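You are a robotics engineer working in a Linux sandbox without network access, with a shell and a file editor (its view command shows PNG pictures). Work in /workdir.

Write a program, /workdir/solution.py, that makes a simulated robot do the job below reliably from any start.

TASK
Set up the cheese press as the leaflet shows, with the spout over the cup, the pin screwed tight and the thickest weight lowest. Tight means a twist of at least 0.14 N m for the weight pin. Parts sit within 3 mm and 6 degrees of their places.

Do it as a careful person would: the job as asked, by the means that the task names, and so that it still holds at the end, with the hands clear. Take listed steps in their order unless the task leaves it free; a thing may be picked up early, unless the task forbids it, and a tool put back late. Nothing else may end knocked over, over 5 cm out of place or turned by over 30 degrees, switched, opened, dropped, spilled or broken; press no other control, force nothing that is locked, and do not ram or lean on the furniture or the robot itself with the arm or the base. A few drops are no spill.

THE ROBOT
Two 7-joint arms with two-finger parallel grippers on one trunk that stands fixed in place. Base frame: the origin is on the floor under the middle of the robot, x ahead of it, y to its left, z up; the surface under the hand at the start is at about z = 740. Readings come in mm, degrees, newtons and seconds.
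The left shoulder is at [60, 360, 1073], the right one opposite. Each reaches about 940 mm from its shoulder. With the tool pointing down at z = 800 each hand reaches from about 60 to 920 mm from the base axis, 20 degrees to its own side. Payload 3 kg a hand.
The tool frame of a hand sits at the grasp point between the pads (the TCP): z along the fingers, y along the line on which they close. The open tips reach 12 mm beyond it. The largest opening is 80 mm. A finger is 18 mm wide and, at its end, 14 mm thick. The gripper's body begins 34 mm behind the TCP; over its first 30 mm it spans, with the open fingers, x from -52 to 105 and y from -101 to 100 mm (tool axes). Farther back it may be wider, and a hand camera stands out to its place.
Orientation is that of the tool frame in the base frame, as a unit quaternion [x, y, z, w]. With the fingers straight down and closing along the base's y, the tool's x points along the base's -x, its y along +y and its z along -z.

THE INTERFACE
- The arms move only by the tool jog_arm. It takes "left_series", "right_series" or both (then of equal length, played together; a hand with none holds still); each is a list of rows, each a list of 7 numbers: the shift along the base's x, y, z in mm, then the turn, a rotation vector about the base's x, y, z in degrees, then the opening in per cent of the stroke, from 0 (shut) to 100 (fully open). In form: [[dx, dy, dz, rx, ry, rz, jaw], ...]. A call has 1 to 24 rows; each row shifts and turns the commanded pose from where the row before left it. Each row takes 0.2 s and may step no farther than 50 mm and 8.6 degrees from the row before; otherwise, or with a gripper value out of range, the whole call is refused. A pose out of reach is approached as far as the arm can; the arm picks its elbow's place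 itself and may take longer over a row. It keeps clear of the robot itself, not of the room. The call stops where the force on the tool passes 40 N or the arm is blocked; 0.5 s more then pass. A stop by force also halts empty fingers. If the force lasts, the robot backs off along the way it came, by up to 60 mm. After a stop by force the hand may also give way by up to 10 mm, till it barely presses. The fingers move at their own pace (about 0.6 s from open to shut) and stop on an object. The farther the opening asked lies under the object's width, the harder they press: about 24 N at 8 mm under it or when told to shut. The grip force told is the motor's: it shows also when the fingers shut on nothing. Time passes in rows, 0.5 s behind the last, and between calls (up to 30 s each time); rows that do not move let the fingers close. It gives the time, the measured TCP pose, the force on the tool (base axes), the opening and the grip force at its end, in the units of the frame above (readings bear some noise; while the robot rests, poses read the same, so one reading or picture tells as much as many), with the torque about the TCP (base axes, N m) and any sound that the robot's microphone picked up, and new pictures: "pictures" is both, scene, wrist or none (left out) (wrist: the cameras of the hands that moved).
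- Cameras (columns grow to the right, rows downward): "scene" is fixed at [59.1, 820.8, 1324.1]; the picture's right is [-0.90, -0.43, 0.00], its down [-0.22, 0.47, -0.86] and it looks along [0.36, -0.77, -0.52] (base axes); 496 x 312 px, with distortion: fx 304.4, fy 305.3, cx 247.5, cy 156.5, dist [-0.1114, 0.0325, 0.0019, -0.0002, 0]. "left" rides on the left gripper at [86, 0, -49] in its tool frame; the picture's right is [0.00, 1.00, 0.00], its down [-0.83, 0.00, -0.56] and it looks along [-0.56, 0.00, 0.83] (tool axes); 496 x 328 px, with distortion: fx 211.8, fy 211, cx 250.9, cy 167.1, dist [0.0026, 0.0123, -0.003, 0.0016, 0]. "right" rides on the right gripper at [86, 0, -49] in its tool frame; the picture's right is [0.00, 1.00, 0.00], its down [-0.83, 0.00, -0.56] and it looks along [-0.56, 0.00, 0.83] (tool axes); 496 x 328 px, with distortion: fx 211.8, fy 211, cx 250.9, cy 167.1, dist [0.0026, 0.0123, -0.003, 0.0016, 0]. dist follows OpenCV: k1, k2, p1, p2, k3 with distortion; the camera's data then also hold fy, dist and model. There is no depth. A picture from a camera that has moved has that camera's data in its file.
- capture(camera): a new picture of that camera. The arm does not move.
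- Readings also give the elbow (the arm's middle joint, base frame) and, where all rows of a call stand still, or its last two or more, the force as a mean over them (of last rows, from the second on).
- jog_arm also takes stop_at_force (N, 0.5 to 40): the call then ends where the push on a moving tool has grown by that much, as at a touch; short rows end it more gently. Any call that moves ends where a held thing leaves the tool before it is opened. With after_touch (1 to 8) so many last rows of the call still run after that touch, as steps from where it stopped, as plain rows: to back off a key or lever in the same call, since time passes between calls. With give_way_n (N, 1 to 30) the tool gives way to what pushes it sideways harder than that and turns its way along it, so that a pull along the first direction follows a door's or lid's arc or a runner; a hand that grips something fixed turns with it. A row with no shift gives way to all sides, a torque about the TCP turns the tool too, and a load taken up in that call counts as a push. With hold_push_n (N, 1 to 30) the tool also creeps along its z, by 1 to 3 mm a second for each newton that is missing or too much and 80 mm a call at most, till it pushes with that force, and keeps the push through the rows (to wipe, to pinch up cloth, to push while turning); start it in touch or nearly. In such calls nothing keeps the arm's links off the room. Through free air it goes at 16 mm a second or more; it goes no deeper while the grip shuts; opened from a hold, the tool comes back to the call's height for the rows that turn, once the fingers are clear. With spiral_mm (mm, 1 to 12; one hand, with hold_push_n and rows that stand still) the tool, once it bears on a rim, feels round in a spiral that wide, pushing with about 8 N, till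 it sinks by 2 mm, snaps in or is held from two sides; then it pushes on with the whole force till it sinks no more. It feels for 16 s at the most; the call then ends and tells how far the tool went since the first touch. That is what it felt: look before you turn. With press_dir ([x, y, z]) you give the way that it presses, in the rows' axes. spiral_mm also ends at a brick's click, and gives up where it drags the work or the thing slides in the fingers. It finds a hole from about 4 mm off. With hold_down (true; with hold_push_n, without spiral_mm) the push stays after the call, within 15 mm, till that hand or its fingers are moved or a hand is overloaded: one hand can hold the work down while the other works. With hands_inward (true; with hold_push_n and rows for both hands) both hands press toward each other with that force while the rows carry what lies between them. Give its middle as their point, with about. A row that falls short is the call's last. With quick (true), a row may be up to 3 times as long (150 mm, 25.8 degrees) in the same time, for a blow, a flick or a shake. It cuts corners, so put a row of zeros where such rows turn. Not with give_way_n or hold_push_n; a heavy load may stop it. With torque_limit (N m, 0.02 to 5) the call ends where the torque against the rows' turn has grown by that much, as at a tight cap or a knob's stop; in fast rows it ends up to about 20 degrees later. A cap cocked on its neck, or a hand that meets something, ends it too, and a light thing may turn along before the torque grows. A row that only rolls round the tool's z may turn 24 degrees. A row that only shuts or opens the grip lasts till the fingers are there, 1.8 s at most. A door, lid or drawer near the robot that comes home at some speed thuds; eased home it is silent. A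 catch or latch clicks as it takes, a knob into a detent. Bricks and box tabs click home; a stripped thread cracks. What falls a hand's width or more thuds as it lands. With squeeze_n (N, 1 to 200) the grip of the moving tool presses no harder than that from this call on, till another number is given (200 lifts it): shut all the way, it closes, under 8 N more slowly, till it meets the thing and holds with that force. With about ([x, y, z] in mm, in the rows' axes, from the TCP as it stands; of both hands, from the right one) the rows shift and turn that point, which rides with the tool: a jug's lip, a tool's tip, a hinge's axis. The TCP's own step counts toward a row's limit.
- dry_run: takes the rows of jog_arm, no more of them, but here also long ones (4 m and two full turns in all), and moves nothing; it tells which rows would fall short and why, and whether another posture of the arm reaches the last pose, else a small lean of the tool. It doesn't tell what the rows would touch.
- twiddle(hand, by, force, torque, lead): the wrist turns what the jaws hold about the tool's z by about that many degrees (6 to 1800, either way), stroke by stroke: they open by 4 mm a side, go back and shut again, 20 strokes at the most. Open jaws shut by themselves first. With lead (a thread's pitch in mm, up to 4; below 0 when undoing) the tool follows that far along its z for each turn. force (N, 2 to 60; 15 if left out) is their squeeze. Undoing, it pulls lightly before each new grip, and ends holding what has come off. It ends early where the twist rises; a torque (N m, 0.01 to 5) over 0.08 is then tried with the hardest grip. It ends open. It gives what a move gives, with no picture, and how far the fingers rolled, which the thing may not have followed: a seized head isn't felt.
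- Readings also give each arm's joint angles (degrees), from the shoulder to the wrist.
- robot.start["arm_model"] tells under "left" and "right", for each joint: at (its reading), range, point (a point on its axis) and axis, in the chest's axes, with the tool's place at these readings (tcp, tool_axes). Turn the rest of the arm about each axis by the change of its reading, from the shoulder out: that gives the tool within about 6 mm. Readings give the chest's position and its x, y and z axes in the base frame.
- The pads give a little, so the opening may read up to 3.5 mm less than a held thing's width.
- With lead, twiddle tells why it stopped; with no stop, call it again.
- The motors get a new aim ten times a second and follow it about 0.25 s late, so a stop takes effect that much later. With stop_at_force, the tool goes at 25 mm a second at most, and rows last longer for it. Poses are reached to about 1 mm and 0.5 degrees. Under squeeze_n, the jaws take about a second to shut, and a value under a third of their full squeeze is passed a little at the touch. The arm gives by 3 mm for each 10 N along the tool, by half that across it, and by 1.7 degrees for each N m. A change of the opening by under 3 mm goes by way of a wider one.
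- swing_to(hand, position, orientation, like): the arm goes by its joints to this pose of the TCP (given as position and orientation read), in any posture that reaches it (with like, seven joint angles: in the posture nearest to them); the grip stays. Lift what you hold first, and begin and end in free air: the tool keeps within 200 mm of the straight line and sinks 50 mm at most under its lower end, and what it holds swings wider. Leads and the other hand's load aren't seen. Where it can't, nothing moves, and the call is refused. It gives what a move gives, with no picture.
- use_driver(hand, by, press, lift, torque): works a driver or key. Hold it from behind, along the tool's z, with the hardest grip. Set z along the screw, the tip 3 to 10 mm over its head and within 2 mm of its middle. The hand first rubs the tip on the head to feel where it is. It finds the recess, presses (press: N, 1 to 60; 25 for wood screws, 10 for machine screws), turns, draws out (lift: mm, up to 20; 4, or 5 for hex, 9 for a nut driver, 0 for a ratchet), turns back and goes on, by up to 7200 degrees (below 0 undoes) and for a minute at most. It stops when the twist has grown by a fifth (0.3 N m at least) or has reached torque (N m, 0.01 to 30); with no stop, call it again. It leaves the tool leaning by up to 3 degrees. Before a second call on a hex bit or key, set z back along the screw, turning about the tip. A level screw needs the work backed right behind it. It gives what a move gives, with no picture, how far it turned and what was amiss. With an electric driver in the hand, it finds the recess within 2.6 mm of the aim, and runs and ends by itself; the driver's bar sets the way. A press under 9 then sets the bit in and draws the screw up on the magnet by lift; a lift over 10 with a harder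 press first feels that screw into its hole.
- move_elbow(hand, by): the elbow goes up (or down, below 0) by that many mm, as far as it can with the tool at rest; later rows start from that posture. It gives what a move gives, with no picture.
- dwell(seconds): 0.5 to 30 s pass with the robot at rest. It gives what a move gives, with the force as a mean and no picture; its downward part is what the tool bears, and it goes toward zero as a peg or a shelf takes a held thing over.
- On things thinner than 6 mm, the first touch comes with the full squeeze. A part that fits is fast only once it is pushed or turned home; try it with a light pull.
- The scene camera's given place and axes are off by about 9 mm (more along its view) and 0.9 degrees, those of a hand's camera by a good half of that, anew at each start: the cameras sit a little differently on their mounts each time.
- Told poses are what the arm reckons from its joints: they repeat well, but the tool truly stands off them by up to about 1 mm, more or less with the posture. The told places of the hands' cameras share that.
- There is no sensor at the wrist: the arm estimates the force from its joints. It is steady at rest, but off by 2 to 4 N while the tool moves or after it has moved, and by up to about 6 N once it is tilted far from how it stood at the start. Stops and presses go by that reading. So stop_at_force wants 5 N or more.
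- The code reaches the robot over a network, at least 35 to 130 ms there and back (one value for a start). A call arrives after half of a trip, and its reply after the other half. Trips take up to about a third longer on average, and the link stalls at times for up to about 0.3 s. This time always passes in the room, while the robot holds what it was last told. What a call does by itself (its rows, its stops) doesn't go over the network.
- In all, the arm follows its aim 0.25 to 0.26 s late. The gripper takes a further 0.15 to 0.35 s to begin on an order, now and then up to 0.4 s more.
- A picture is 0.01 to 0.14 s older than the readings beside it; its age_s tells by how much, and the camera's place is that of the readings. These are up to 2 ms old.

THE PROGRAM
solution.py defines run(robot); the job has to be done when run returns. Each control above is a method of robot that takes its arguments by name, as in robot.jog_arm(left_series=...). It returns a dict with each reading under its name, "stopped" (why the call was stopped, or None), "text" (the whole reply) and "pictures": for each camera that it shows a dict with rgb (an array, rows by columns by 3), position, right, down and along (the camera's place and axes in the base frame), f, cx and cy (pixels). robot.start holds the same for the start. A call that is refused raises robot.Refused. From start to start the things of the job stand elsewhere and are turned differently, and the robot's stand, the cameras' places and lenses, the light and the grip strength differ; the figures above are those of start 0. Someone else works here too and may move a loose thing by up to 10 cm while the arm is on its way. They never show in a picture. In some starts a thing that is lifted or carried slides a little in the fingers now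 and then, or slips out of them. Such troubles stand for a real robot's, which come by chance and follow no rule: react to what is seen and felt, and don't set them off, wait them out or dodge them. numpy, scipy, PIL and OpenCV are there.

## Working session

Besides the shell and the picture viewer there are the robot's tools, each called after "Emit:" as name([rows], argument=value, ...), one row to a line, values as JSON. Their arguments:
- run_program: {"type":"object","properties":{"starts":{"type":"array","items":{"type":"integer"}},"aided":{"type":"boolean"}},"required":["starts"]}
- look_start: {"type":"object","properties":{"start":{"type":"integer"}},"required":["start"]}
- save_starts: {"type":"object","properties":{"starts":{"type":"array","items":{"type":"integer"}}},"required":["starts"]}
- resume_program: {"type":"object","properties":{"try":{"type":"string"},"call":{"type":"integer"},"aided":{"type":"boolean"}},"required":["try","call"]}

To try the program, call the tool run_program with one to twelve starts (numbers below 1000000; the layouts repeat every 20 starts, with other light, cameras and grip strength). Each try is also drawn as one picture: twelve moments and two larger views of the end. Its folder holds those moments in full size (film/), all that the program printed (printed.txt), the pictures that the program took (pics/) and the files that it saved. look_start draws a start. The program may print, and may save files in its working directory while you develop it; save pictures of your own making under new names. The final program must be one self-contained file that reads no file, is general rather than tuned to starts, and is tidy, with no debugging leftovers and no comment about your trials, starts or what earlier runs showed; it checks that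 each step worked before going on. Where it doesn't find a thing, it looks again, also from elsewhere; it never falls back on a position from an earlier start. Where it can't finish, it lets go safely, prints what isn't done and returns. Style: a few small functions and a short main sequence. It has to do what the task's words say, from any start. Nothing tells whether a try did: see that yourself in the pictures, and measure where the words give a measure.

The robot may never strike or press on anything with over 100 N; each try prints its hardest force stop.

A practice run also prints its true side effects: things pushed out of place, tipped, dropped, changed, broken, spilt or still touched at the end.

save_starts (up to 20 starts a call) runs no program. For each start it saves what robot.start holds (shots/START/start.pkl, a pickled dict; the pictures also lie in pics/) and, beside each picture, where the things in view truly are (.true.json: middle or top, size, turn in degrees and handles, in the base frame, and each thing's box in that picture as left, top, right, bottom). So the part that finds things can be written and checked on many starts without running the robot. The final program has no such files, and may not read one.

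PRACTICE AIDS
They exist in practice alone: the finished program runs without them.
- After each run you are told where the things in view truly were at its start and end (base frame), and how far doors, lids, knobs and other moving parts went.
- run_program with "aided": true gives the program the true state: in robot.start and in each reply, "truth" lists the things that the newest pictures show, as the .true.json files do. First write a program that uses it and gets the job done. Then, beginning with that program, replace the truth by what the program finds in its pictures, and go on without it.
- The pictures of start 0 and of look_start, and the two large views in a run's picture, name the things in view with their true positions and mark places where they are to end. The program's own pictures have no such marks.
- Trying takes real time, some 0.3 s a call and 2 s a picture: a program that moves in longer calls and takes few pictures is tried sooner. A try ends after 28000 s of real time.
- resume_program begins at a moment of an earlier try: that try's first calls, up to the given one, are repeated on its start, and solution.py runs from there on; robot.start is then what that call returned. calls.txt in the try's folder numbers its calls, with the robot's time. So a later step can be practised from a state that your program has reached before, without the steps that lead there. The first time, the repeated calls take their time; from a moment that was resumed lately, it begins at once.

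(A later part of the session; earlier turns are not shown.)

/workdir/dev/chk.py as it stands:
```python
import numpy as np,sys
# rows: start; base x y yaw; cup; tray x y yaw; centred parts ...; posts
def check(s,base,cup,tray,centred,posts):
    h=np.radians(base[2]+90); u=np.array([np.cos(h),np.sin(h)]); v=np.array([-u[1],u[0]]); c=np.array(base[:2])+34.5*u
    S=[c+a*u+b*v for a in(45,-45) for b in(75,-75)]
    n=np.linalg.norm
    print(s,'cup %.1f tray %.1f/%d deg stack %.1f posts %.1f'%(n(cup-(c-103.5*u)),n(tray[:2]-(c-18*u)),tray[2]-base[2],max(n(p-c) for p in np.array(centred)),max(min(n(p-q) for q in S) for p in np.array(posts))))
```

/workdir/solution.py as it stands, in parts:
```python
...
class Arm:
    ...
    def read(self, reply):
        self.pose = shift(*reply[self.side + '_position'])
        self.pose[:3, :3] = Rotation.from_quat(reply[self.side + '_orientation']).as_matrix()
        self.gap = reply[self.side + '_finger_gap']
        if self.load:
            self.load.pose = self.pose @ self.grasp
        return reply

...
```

View /workdir/runs/028_start121/film.png

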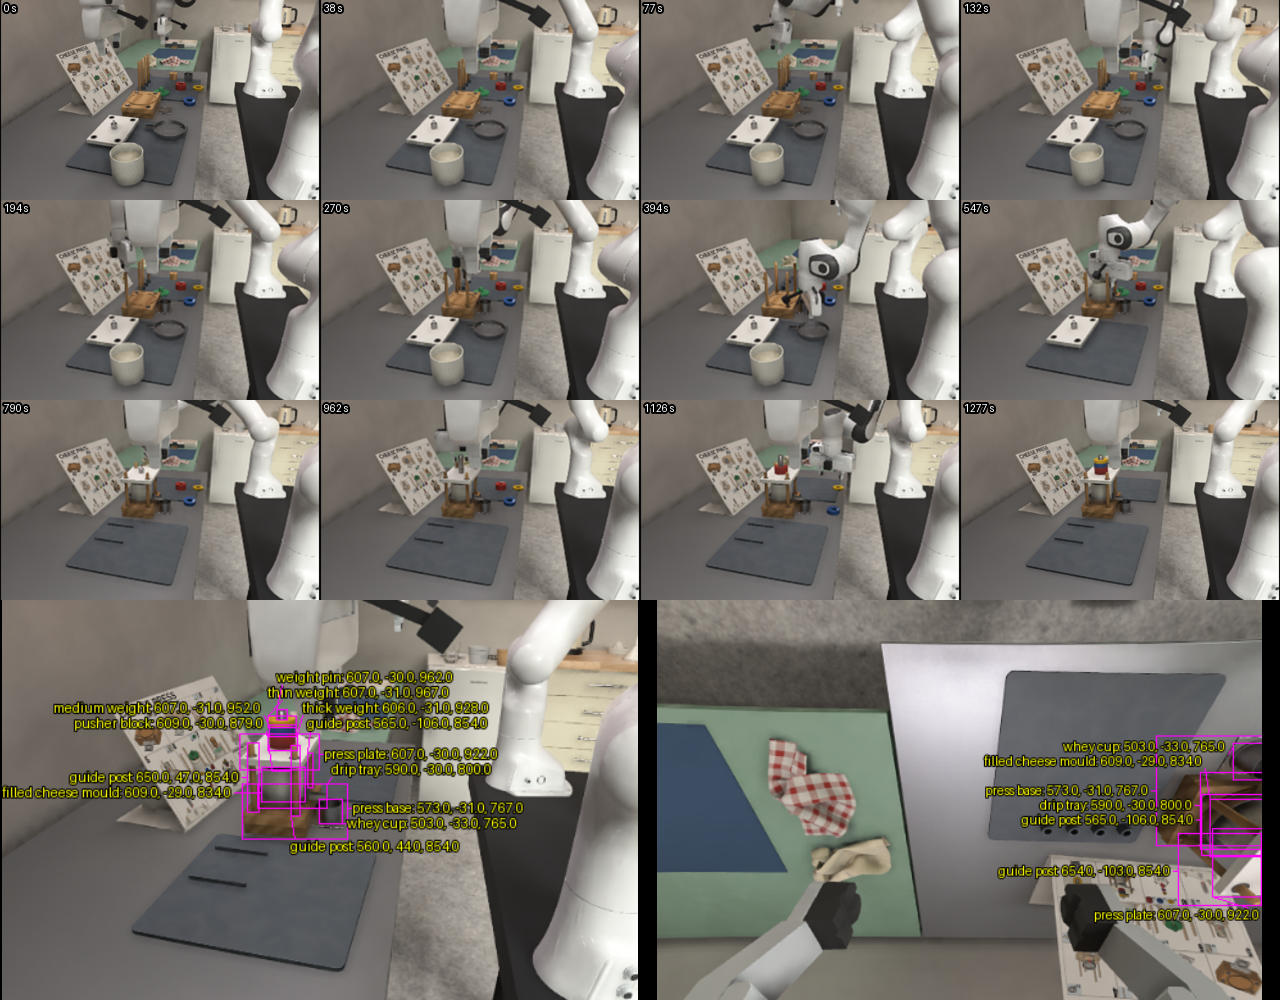

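Emit:
run_program(starts=[130,131,132,133,134,135,136,137,138,139])

```text
start 130: the program ran to its end; ended at 1001 s after 494 calls; force stops 0; side effects: none; picture: runs/029_start130/film.png
truly, at the start (base frame, mm): press base middle [432.0, -31.0, 767.0], turned -177.0 degrees; guide post middle [617.0, -202.0, 834.0], turned -90.0 degrees; guide post middle [617.0, -257.0, 834.0], turned -90.0 degrees; guide post middle [617.0, -312.0, 834.0], turned -90.0 degrees; guide post middle [617.0, -367.0, 834.0], turned -90.0 degrees; drip tray middle [413.0, 186.0, 758.0], turned 14.0 degrees; filled cheese mould middle [347.0, 389.0, 788.0], turned 54.0 degrees; mould follower middle [694.0, -373.0, 761.0], turned -78.0 degrees; pusher block middle [481.0, -557.0, 760.0], turned -63.0 degrees; press plate middle [602.0, 302.0, 778.0], turned 81.0 degrees; thick weight middle [324.0, -443.0, 763.0], turned 159.0 degrees; medium weight middle [369.0, -236.0, 757.0], turned -4.0 degrees; thin weight middle [430.0, -360.0, 754.0], turned -172.0 degrees; whey cup middle [596.0, -452.0, 769.0], turned -95.0 degrees; weight pin middle [706.0, -489.0, 769.0], turned -96.0 degrees; parts board middle [492.0, 258.0, 748.0], turned -90.0 degrees
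truly, at the end (base frame, mm): press base middle [432.0, -31.0, 767.0], turned -177.0 degrees; guide post middle [361.0, -114.0, 854.0], turned -76.0 degrees; guide post middle [511.0, -106.0, 854.0], turned -99.0 degrees; guide post middle [506.0, -17.0, 854.0], turned -98.0 degrees; guide post middle [357.0, -24.0, 854.0], turned -40.0 degrees; drip tray middle [433.0, -47.0, 800.0], turned -177.0 degrees; filled cheese mould middle [433.0, -65.0, 834.0], turned -26.0 degrees; pusher block middle [432.0, -64.0, 879.0], turned -22.0 degrees; press plate middle [433.0, -65.0, 922.0], turned 3.0 degrees; thick weight middle [433.0, -65.0, 928.0], turned -148.0 degrees; medium weight middle [433.0, -66.0, 952.0], turned -27.0 degrees; thin weight middle [434.0, -65.0, 967.0], turned -134.0 degrees; whey cup middle [428.0, 39.0, 765.0], turned -37.0 degrees; weight pin middle [433.0, -65.0, 962.0], turned -48.0 degrees
The press is set up.

start 131: the program ran to its end; ended at 1059 s after 510 calls; force stops 0; side effects: none; picture: runs/029_start131/film.png
truly, at the start (base frame, mm): press base middle [537.0, -88.0, 767.0], turned -87.0 degrees; guide post middle [617.0, -252.0, 834.0], turned -90.0 degrees; guide post middle [617.0, -307.0, 834.0], turned -90.0 degrees; guide post middle [617.0, -362.0, 834.0], turned -90.0 degrees; guide post middle [617.0, -417.0, 834.0], turned -90.0 degrees; drip tray middle [407.0, 138.0, 758.0], turned -94.0 degrees; filled cheese mould middle [406.0, 383.0, 788.0], turned -29.0 degrees; mould follower middle [361.0, -96.0, 757.0], turned 98.0 degrees; pusher block middle [347.0, -347.0, 768.0], turned 174.0 degrees; press plate middle [607.0, 270.0, 777.0], turned -89.0 degrees; thick weight middle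 [341.0, -247.0, 763.0], turned 99.0 degrees; medium weight middle [540.0, -409.0, 757.0], turned 8.0 degrees; thin weight middle [391.0, -624.0, 746.0], turned 175.0 degrees; whey cup middle [790.0, -367.0, 761.0], turned -81.0 degrees; weight pin middle [710.0, -332.0, 769.0], turned -1.0 degrees; parts board middle [492.0, -372.0, 754.0], turned -90.0 degrees
truly, at the end (base frame, mm): press base middle [537.0, -88.0, 767.0], turned -87.0 degrees; guide post middle [612.0, -8.0, 854.0], turned -98.0 degrees; guide post middle [621.0, -158.0, 854.0], turned -120.0 degrees; guide post middle [531.0, -163.0, 854.0], turned -76.0 degrees; guide post middle [522.0, -14.0, 854.0], turned -8.0 degrees; drip tray middle [553.0, -87.0, 800.0], turned -87.0 degrees; filled cheese mould middle [572.0, -86.0, 834.0], turned -47.0 degrees; pusher block middle [572.0, -86.0, 879.0], turned -101.0 degrees; press plate middle [571.0, -85.0, 922.0], turned -87.0 degrees; thick weight middle [571.0, -85.0, 928.0], turned 122.0 degrees; medium weight middle [571.0, -85.0, 952.0], turned 43.0 degrees; thin weight middle [571.0, -85.0, 967.0], turned -127.0 degrees; whey cup middle [468.0, -92.0, 765.0], turned -33.0 degrees; weight pin middle [571.0, -85.0, 962.0], turned 22.0 degrees; parts board middle [492.0, -372.0, 754.0], turned -90.0 degrees
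The press is set up.

start 132: the program ran to its end; ended at 1080 s after 520 calls; force stops 0; side effects: none; picture: runs/029_start132/film.png
truly, at the start (base frame, mm): press base middle [618.0, -32.0, 767.0], turned -90.0 degrees; guide post middle [717.0, -202.0, 834.0], turned -90.0 degrees; guide post middle [717.0, -257.0, 834.0], turned -90.0 degrees; guide post middle [717.0, -312.0, 834.0], turned -90.0 degrees; guide post middle [717.0, -367.0, 834.0], turned -90.0 degrees; drip tray middle [494.0, 143.0, 758.0], turned 88.0 degrees; filled cheese mould middle [488.0, 429.0, 786.0], turned 141.0 degrees; mould follower middle [630.0, -315.0, 765.0], turned -70.0 degrees; pusher block middle [694.0, -567.0, 760.0], turned 108.0 degrees; press plate middle [665.0, 200.0, 780.0], turned -91.0 degrees; thick weight middle [449.0, -464.0, 763.0], turned -109.0 degrees; medium weight middle [432.0, -126.0, 749.0], turned -34.0 degrees; thin weight middle [825.0, -326.0, 746.0], turned 122.0 degrees; whey cup middle [840.0, -428.0, 761.0], turned 168.0 degrees; weight pin middle [751.0, -116.0, 769.0], turned 67.0 degrees; parts board middle [592.0, -322.0, 754.0], turned -90.0 degrees
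truly, at the end (base frame, mm): press base middle [618.0, -32.0, 767.0], turned -90.0 degrees; guide post middle [697.0, 43.0, 854.0], turned -101.0 degrees; guide post middle [697.0, -107.0, 854.0], turned -101.0 degrees; guide post middle [607.0, -107.0, 854.0], turned -78.0 degrees; guide post middle [607.0, 43.0, 854.0], turned -14.0 degrees; drip tray middle [634.0, -32.0, 800.0], turned -90.0 degrees; filled cheese mould middle [652.0, -32.0, 834.0], turned 137.0 degrees; press plate middle [651.0, -32.0, 922.0], turned -90.0 degrees; thick weight middle [652.0, -33.0, 928.0], turned -64.0 degrees; medium weight middle [651.0, -32.0, 952.0], turned -34.0 degrees; thin weight middle [651.0, -32.0, 967.0], turned 122.0 degrees; whey cup middle [548.0, -32.0, 765.0], turned 178.0 degrees; weight pin middle [651.0, -32.0, 962.0], turned -173.0 degrees
The press is set up.

start 133: the program ran to its end; ended at 1036 s after 512 calls; force stops 0; side effects: none; picture: runs/029_start133/film.png
truly, at the start (base frame, mm): press base middle [568.0, -82.0, 767.0], turned -90.0 degrees; guide post middle [667.0, -252.0, 834.0], turned -90.0 degrees; guide post middle [667.0, -307.0, 834.0], turned -90.0 degrees; guide post middle [667.0, -362.0, 834.0], turned -90.0 degrees; guide post middle [667.0, -417.0, 834.0], turned -90.0 degrees; drip tray middle [450.0, 127.0, 758.0], turned 49.0 degrees; filled cheese mould middle [529.0, 324.0, 788.0], turned 117.0 degrees; mould follower middle [557.0, -267.0, 765.0], turned -90.0 degrees; pusher block middle [497.0, -568.0, 760.0], turned 141.0 degrees; press plate middle [673.0, 154.0, 780.0], turned -91.0 degrees; thick weight middle [411.0, -462.0, 763.0], turned 47.0 degrees; medium weight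 middle [592.0, -445.0, 757.0], turned -84.0 degrees; thin weight middle [437.0, -372.0, 754.0], turned -90.0 degrees; whey cup middle [585.0, -557.0, 765.0], turned 155.0 degrees; weight pin middle [499.0, -350.0, 777.0], turned 53.0 degrees; parts board middle [542.0, 208.0, 748.0], turned -90.0 degrees
truly, at the end (base frame, mm): press base middle [568.0, -82.0, 767.0], turned -90.0 degrees; guide post middle [647.0, -157.0, 854.0], turned -79.0 degrees; guide post middle [647.0, -7.0, 854.0], turned -102.0 degrees; guide post middle [557.0, -157.0, 854.0], turned -78.0 degrees; guide post middle [557.0, -7.0, 854.0], turned 8.0 degrees; drip tray middle [584.0, -81.0, 800.0], turned -90.0 degrees; filled cheese mould middle [602.0, -82.0, 834.0], turned 62.0 degrees; pusher block middle [603.0, -82.0, 879.0], turned -125.0 degrees; press plate middle [601.0, -82.0, 922.0], turned -90.0 degrees; thick weight middle [601.0, -83.0, 928.0], turned 87.0 degrees; medium weight middle [602.0, -82.0, 952.0], turned -49.0 degrees; thin weight middle [601.0, -82.0, 967.0], turned -65.0 degrees; whey cup middle [498.0, -82.0, 765.0], turned -127.0 degrees; weight pin middle [601.0, -82.0, 962.0], turned 78.0 degrees; parts board middle [542.0, -372.0, 754.0], turned -90.0 degrees
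The press is set up.

start 134: the program ran to its end; ended at 1119 s after 546 calls; force stops 0; side effects: none; picture: runs/029_start134/film.png
truly, at the start (base frame, mm): press base middle [518.0, -77.0, 767.0], turned -94.0 degrees; guide post middle [617.0, -252.0, 834.0], turned -90.0 degrees; guide post middle [617.0, -307.0, 834.0], turned -90.0 degrees; guide post middle [617.0, -362.0, 834.0], turned -90.0 degrees; guide post middle [617.0, -417.0, 834.0], turned -90.0 degrees; drip tray middle [407.0, 131.0, 758.0], turned -13.0 degrees; filled cheese mould middle [333.0, 306.0, 788.0], turned 41.0 degrees; mould follower middle [330.0, -474.0, 765.0], turned 138.0 degrees; pusher block middle [355.0, -35.0, 760.0], turned -172.0 degrees; press plate middle [587.0, 192.0, 780.0], turned -84.0 degrees; thick weight middle [445.0, -558.0, 760.0], turned 169.0 degrees; medium weight middle [422.0, -267.0, 757.0], turned -94.0 degrees; thin weight middle [439.0, -454.0, 754.0], turned 23.0 degrees; whey cup middle [339.0, -257.0, 769.0], turned 168.0 degrees; weight pin middle [534.0, -617.0, 769.0], turned 51.0 degrees; parts board middle [493.0, 227.0, 748.0], turned -84.0 degrees
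truly, at the end (base frame, mm): press base middle [518.0, -77.0, 767.0], turned -94.0 degrees; guide post middle [512.0, -1.0, 854.0], turned -105.0 degrees; guide post middle [502.0, -151.0, 854.0], turned -60.0 degrees; guide post middle [602.0, -7.0, 854.0], turned -15.0 degrees; guide post middle [592.0, -157.0, 854.0], turned -60.0 degrees; drip tray middle [533.0, -78.0, 800.0], turned -94.0 degrees; filled cheese mould middle [552.0, -79.0, 834.0], turned 35.0 degrees; press plate middle [552.0, -79.0, 922.0], turned -94.0 degrees; thick weight middle [552.0, -78.0, 928.0], turned -85.0 degrees; medium weight middle [551.0, -79.0, 952.0], turned -77.0 degrees; thin weight middle [552.0, -78.0, 967.0], turned 74.0 degrees; whey cup middle [448.0, -72.0, 765.0], turned -137.0 degrees; weight pin middle [552.0, -79.0, 962.0], turned 111.0 degrees; parts board middle [492.0, -372.0, 754.0], turned -90.0 degrees
tray: it slipped out of the fingers
tray: it slipped out of the fingers
The press is set up.

start 135: the program ran to its end; ended at 979 s after 479 calls; force stops 0; side effects: none; picture: runs/029_start135/film.png
truly, at the start (base frame, mm): press base middle [480.0, -117.0, 767.0], turned -94.0 degrees; guide post middle [567.0, -302.0, 834.0], turned -90.0 degrees; guide post middle [567.0, -357.0, 834.0], turned -90.0 degrees; guide post middle [567.0, -412.0, 834.0], turned -90.0 degrees; guide post middle [567.0, -467.0, 834.0], turned -90.0 degrees; drip tray middle [339.0, 98.0, 758.0], turned -88.0 degrees; filled cheese mould middle [314.0, 303.0, 788.0], turned -36.0 degrees; mould follower middle [489.0, -320.0, 765.0], turned -3.0 degrees; pusher block middle [379.0, -408.0, 768.0], turned 90.0 degrees; press plate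 middle [593.0, 198.0, 780.0], turned -8.0 degrees; thick weight middle [496.0, -485.0, 763.0], turned -77.0 degrees; medium weight middle [286.0, -415.0, 757.0], turned 31.0 degrees; thin weight middle [279.0, -218.0, 746.0], turned 19.0 degrees; whey cup middle [495.0, -596.0, 767.0], turned -103.0 degrees; weight pin middle [334.0, -623.0, 769.0], turned -70.0 degrees; parts board middle [442.0, -422.0, 754.0], turned -90.0 degrees
truly, at the end (base frame, mm): press base middle [480.0, -117.0, 767.0], turned -94.0 degrees; guide post middle [565.0, -48.0, 854.0], turned -106.0 degrees; guide post middle [475.0, -42.0, 854.0], turned -83.0 degrees; guide post middle [465.0, -191.0, 854.0], turned -61.0 degrees; guide post middle [554.0, -198.0, 854.0], turned -38.0 degrees; drip tray middle [496.0, -119.0, 800.0], turned -94.0 degrees; filled cheese mould middle [515.0, -120.0, 834.0], turned 16.0 degrees; press plate middle [515.0, -119.0, 922.0], turned -95.0 degrees; thick weight middle [515.0, -120.0, 928.0], turned -32.0 degrees; medium weight middle [515.0, -120.0, 952.0], turned 76.0 degrees; thin weight middle [514.0, -120.0, 967.0], turned 45.0 degrees; whey cup middle [411.0, -112.0, 765.0], turned -21.0 degrees; weight pin middle [514.0, -119.0, 962.0], turned 6.0 degrees; parts board middle [442.0, -422.0, 754.0], turned -90.0 degrees
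The press is set up.

start 136: the program ran to its end; ended at 938 s after 451 calls; force stops 0; side effects: none; picture: runs/029_start136/film.png
truly, at the start (base frame, mm): press base middle [668.0, -32.0, 767.0], turned -90.0 degrees; guide post middle [767.0, -202.0, 834.0], turned -90.0 degrees; guide post middle [767.0, -257.0, 834.0], turned -90.0 degrees; guide post middle [767.0, -312.0, 834.0], turned -90.0 degrees; guide post middle [767.0, -367.0, 834.0], turned -90.0 degrees; drip tray middle [563.0, 167.0, 758.0], turned -86.0 degrees; filled cheese mould middle [578.0, 352.0, 788.0], turned -1.0 degrees; mould follower middle [892.0, -349.0, 757.0], turned -86.0 degrees; pusher block middle [659.0, -281.0, 768.0], turned -86.0 degrees; press plate middle [789.0, 280.0, 779.0], turned -179.0 degrees; thick weight middle [524.0, -539.0, 755.0], turned 130.0 degrees; medium weight middle [509.0, -212.0, 757.0], turned -177.0 degrees; thin weight middle [584.0, -307.0, 754.0], turned 9.0 degrees; whey cup middle [694.0, -556.0, 761.0], turned 107.0 degrees; weight pin middle [723.0, -162.0, 777.0], turned 75.0 degrees; parts board middle [634.0, 257.0, 748.0], turned -86.0 degrees
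truly, at the end (base frame, mm): press base middle [668.0, -32.0, 767.0], turned -90.0 degrees; guide post middle [747.0, 43.0, 854.0], turned -101.0 degrees; guide post middle [747.0, -107.0, 854.0], turned -101.0 degrees; guide post middle [657.0, 43.0, 854.0], turned -101.0 degrees; guide post middle [657.0, -107.0, 854.0], turned -56.0 degrees; drip tray middle [683.0, -32.0, 800.0], turned -90.0 degrees; filled cheese mould middle [702.0, -32.0, 834.0], turned -66.0 degrees; mould follower middle [702.0, -32.0, 866.0], turned 8.0 degrees; pusher block middle [702.0, -32.0, 879.0], turned -3.0 degrees; press plate middle [702.0, -32.0, 922.0], turned 90.0 degrees; thick weight middle [703.0, -32.0, 928.0], turned 176.0 degrees; medium weight middle [703.0, -32.0, 952.0], turned -172.0 degrees; thin weight middle [703.0, -32.0, 967.0], turned 29.0 degrees; whey cup middle [598.0, -32.0, 765.0], turned 126.0 degrees; weight pin middle [702.0, -32.0, 962.0], turned 45.0 degrees
The press is set up.

start 137: the program ran to its end; ended at 971 s after 479 calls; force stops 0; side effects: none; picture: runs/029_start137/film.png
truly, at the start (base frame, mm): press base middle [463.0, -82.0, 767.0], turned -90.0 degrees; guide post middle [567.0, -252.0, 834.0], turned -90.0 degrees; guide post middle [567.0, -307.0, 834.0], turned -90.0 degrees; guide post middle [567.0, -362.0, 834.0], turned -90.0 degrees; guide post middle [567.0, -417.0, 834.0], turned -90.0 degrees; drip tray middle [329.0, 178.0, 758.0], turned -102.0 degrees; filled cheese mould middle [305.0, 371.0, 788.0], turned -149.0 degrees; mould follower middle [679.0, -414.0, 757.0], turned -146.0 degrees; pusher block middle [514.0, -302.0, 768.0], turned 89.0 degrees; press plate middle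 [549.0, 172.0, 780.0], turned 85.0 degrees; thick weight middle [360.0, -504.0, 763.0], turned -49.0 degrees; medium weight middle [415.0, -285.0, 757.0], turned 153.0 degrees; thin weight middle [466.0, -466.0, 754.0], turned -55.0 degrees; whey cup middle [423.0, -607.0, 761.0], turned 53.0 degrees; weight pin middle [260.0, -510.0, 769.0], turned -81.0 degrees; parts board middle [442.0, -372.0, 754.0], turned -90.0 degrees
truly, at the end (base frame, mm): press base middle [463.0, -82.0, 767.0], turned -90.0 degrees; guide post middle [542.0, -6.0, 854.0], turned -101.0 degrees; guide post middle [543.0, -156.0, 854.0], turned -101.0 degrees; guide post middle [453.0, -157.0, 854.0], turned -57.0 degrees; guide post middle [452.0, -7.0, 854.0], turned -11.0 degrees; drip tray middle [479.0, -82.0, 800.0], turned -90.0 degrees; filled cheese mould middle [497.0, -82.0, 834.0], turned -174.0 degrees; pusher block middle [498.0, -83.0, 879.0], turned 152.0 degrees; press plate middle [498.0, -81.0, 922.0], turned 90.0 degrees; thick weight middle [497.0, -81.0, 928.0], turned 6.0 degrees; medium weight middle [498.0, -82.0, 952.0], turned 164.0 degrees; thin weight middle [498.0, -81.0, 967.0], turned -10.0 degrees; whey cup middle [393.0, -83.0, 765.0], turned 94.0 degrees; weight pin middle [498.0, -81.0, 962.0], turned -16.0 degrees; parts board middle [442.0, -372.0, 754.0], turned -90.0 degrees
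The press is set up.

start 138: the program ran to its end; ended at 1021 s after 515 calls; force stops 0; side effects: none; picture: runs/029_start138/film.png
truly, at the start (base frame, mm): press base middle [600.0, -9.0, 767.0], turned -93.0 degrees; guide post middle [667.0, -202.0, 834.0], turned -90.0 degrees; guide post middle [667.0, -257.0, 834.0], turned -90.0 degrees; guide post middle [667.0, -312.0, 834.0], turned -90.0 degrees; guide post middle [667.0, -367.0, 834.0], turned -90.0 degrees; drip tray middle [470.0, 181.0, 758.0], turned -89.0 degrees; filled cheese mould middle [402.0, 330.0, 788.0], turned -38.0 degrees; mould follower middle [404.0, -196.0, 765.0], turned 119.0 degrees; pusher block middle [481.0, -549.0, 760.0], turned -35.0 degrees; press plate middle [636.0, 237.0, 780.0], turned -89.0 degrees; thick weight middle [405.0, -401.0, 763.0], turned -72.0 degrees; medium weight middle [532.0, -446.0, 757.0], turned -85.0 degrees; thin weight middle [424.0, -64.0, 746.0], turned 138.0 degrees; whey cup middle [767.0, -472.0, 761.0], turned -47.0 degrees; weight pin middle [553.0, -375.0, 777.0], turned -9.0 degrees; leaflet middle [862.0, -143.0, 873.0], turned -82.0 degrees
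truly, at the end (base frame, mm): press base middle [600.0, -9.0, 767.0], turned -92.0 degrees; guide post middle [682.0, 62.0, 854.0], turned -104.0 degrees; guide post middle [676.0, -87.0, 854.0], turned -104.0 degrees; guide post middle [592.0, 66.0, 854.0], turned -81.0 degrees; guide post middle [586.0, -84.0, 854.0], turned -59.0 degrees; drip tray middle [616.0, -10.0, 800.0], turned -92.0 degrees; filled cheese mould middle [635.0, -10.0, 834.0], turned 170.0 degrees; pusher block middle [636.0, -11.0, 879.0], turned 73.0 degrees; press plate middle [634.0, -11.0, 922.0], turned -93.0 degrees; thick weight middle [635.0, -11.0, 928.0], turned -35.0 degrees; medium weight middle [634.0, -11.0, 952.0], turned -113.0 degrees; thin weight middle [634.0, -11.0, 967.0], turned 138.0 degrees; whey cup middle [530.0, -7.0, 765.0], turned -35.0 degrees; weight pin middle [634.0, -11.0, 962.0], turned 23.0 degrees
medium weight: it slipped out of the fingers
The press is set up.

start 139: the program ran to its end; ended at 1010 s after 493 calls; force stops 0; side effects: none; picture: runs/029_start139/film.png
truly, at the start (base frame, mm): press base middle [594.0, 27.0, 767.0], turned -89.0 degrees; guide post middle [717.0, -152.0, 834.0], turned -90.0 degrees; guide post middle [717.0, -207.0, 834.0], turned -90.0 degrees; guide post middle [717.0, -262.0, 834.0], turned -90.0 degrees; guide post middle [717.0, -317.0, 834.0], turned -90.0 degrees; drip tray middle [534.0, 254.0, 758.0], turned -85.0 degrees; filled cheese mould middle [473.0, 399.0, 788.0], turned -89.0 degrees; mould follower middle [607.0, -167.0, 765.0], turned -90.0 degrees; pusher block middle [570.0, -487.0, 760.0], turned -179.0 degrees; press plate middle [695.0, 426.0, 776.0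], turned 174.0 degrees; thick weight middle [696.0, -482.0, 755.0], turned -94.0 degrees; medium weight middle [577.0, -266.0, 757.0], turned 158.0 degrees; thin weight middle [426.0, -292.0, 754.0], turned -66.0 degrees; whey cup middle [541.0, -415.0, 769.0], turned -13.0 degrees; weight pin middle [638.0, -383.0, 777.0], turned -128.0 degrees; parts board middle [592.0, -272.0, 754.0], turned -90.0 degrees
truly, at the end (base frame, mm): press base middle [594.0, 27.0, 767.0], turned -89.0 degrees; guide post middle [672.0, 104.0, 854.0], turned -100.0 degrees; guide post middle [585.0, -48.0, 854.0], turned -78.0 degrees; guide post middle [582.0, 102.0, 854.0], turned -78.0 degrees; guide post middle [675.0, -46.0, 854.0], turned -101.0 degrees; drip tray middle [610.0, 27.0, 800.0], turned -89.0 degrees; filled cheese mould middle [628.0, 27.0, 834.0], turned -138.0 degrees; pusher block middle [628.0, 26.0, 879.0], turned -84.0 degrees; press plate middle [628.0, 28.0, 922.0], turned 91.0 degrees; thick weight middle [628.0, 29.0, 928.0], turned -48.0 degrees; medium weight middle [628.0, 28.0, 952.0], turned -177.0 degrees; thin weight middle [628.0, 29.0, 967.0], turned -40.0 degrees; whey cup middle [525.0, 25.0, 765.0], turned 18.0 degrees; weight pin middle [628.0, 28.0, 962.0], turned -93.0 degrees
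The press is set up.
```

```bash
cd /workdir && python3 - <<'E'
exec(open('/workdir/dev/chk.py').read())
check(117,(462,-82,-90),(393,-83),(479,-82,-90),[(497,-82),(498,-82),(498,-81)],[(541,-6),(543,-156),(453,-157),(451,-7)])
check(130,(432,-31,-177),(428,39),(433,-47,-177),[(433,-65),(432,-64),(433,-66),(434,-65)],[(361,-114),(511,-106),(506,-17),(357,-24)])
check(131,(537,-88,-87),(468,-92),(553,-87,-87),[(572,-86),(571,-85)],[(612,-8),(621,-158),(531,-163),(522,-14)])
check(132,(618,-32,-90),(548,-32),(634,-32,-90),[(652,-32),(651,-32),(652,-33)],[(697,43),(697,-107),(607,-107),(607,43)])
check(133,(568,-82,-90),(498,-82),(584,-81,-90),[(602,-82),(603,-82),(601,-82),(601,-83)],[(647,-157),(647,-7),(557,-157),(557,-7)])
check(134,(518,-77,-94),(448,-72),(533,-78,-94),[(552,-79),(552,-78),(551,-79)],[(512,-1),(502,-151),(602,-7),(592,-157)])
check(135,(480,-117,-94),(411,-112),(496,-119,-94),[(515,-120),(515,-119),(514,-120),(514,-119)],[(565,-48),(475,-42),(465,-191),(554,-198)])
check(136,(668,-32,-90),(598,-32),(683,-32,-90),[(702,-32),(703,-32)],[(747,43),(747,-107),(657,43),(657,-107)])
check(137,(463,-82,-90),(393,-83),(479,-82,-90),[(497,-82),(498,-83),(498,-81),(497,-81)],[(542,-6),(543,-156),(453,-157),(452,-7)])
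check(138,(600,-9,-92),(530,-7),(616,-10,-92),[(635,-10),(636,-11),(634,-11),(635,-11)],[(682,62),(676,-87),(592,66),(586,-84)])
check(139,(594,27,-89),(525,25),(610,27,-89),[(628,27),(628,26),(628,28),(628,29)],[(672,104),(585,-48),(582,102),(675,-46)])
E
cmp solution.py runs/029_start139/solution.py && cmp solution.py runs/028_start120/solution.py && echo same file; grep -nE "open\(|pickle|truth|import |print\(|TODO|debug" solution.py; cat runs/028_start1*/printed.txt runs/029_start1*/printed.txt | sort | uniq -c
```

```text
117 cup 1.0 tray 0.5/0 deg stack 1.8 posts 1.8
130 cup 1.2 tray 0.5/0 deg stack 2.3 posts 0.6
131 cup 0.4 tray 0.5/0 deg stack 1.3 posts 1.1
132 cup 1.0 tray 0.5/0 deg stack 1.5 posts 0.5
133 cup 1.0 tray 1.1/0 deg stack 1.8 posts 0.5
134 cup 1.2 tray 1.5/0 deg stack 1.5 posts 0.9
135 cup 0.3 tray 1.0/0 deg stack 0.8 posts 0.7
136 cup 1.0 tray 1.5/0 deg stack 0.5 posts 0.5
137 cup 1.4 tray 0.5/0 deg stack 1.1 posts 1.1
138 cup 1.1 tray 0.6/0 deg stack 1.7 posts 1.2
139 cup 0.8 tray 0.6/0 deg stack 1.7 posts 0.6
same file
6:import copy
7:import functools
8:import typing
10:import cv2
11:import numpy as np
12:from scipy.spatial.transform import Rotation
1337:            print(f'{step.part.name}: {trouble}')
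1365:    print('Not seen in place: ' + ', '.join(amiss) if amiss else 'The press is set up.')
1393:        print(f'Stopped: {trouble}. Not done:', ', '.join(left) or 'the last look')
1397:        print('The hands could not be cleared:', trouble)
     21 The press is set up.
      1 medium weight: it slipped out of the fingers
      3 thin weight: it slipped out of the fingers
      4 tray: it slipped out of the fingers
```

View /workdir/runs/029_start134/film.png

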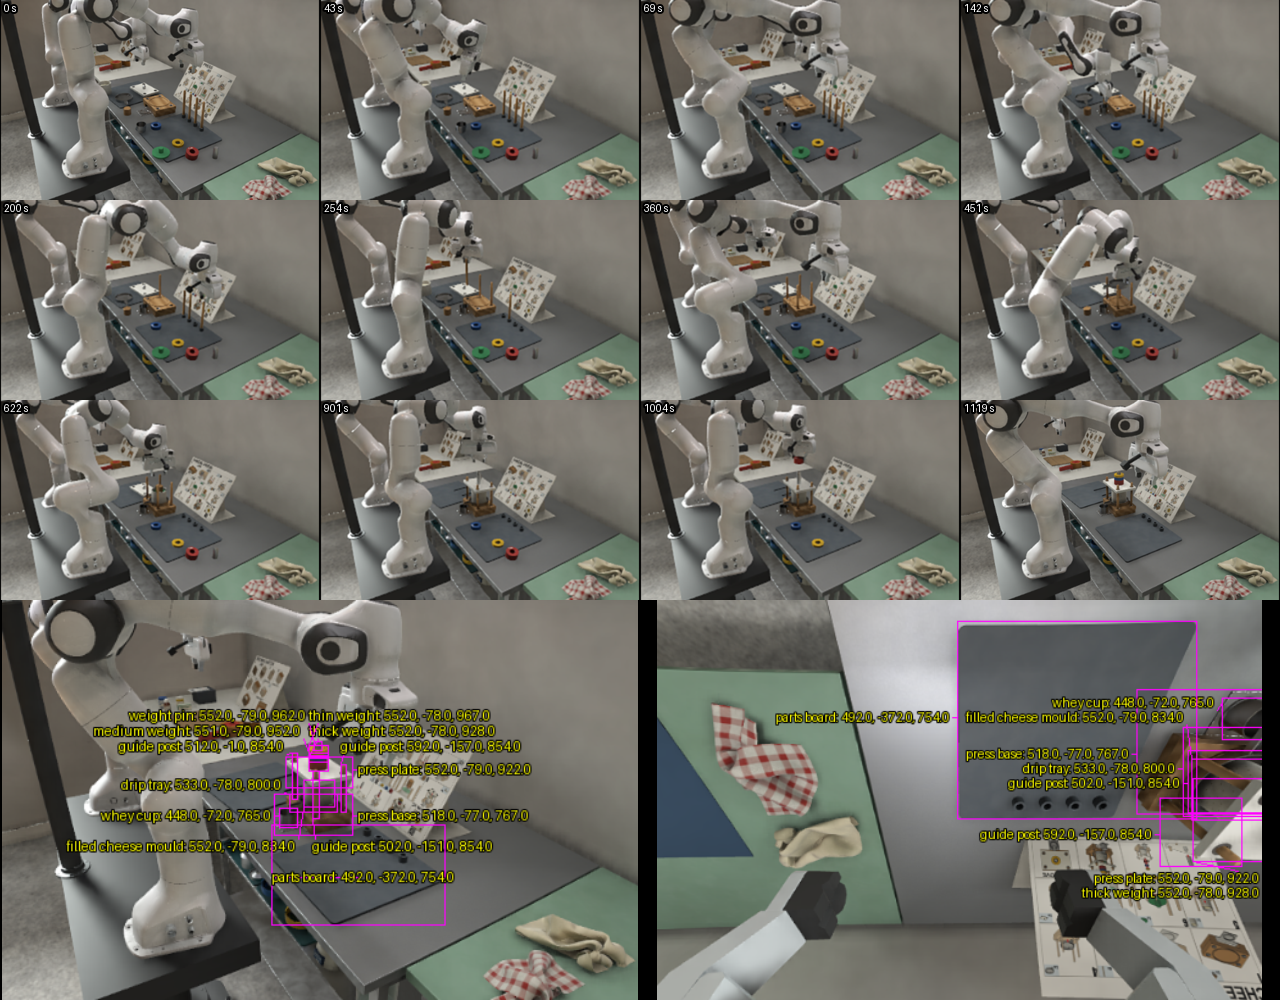

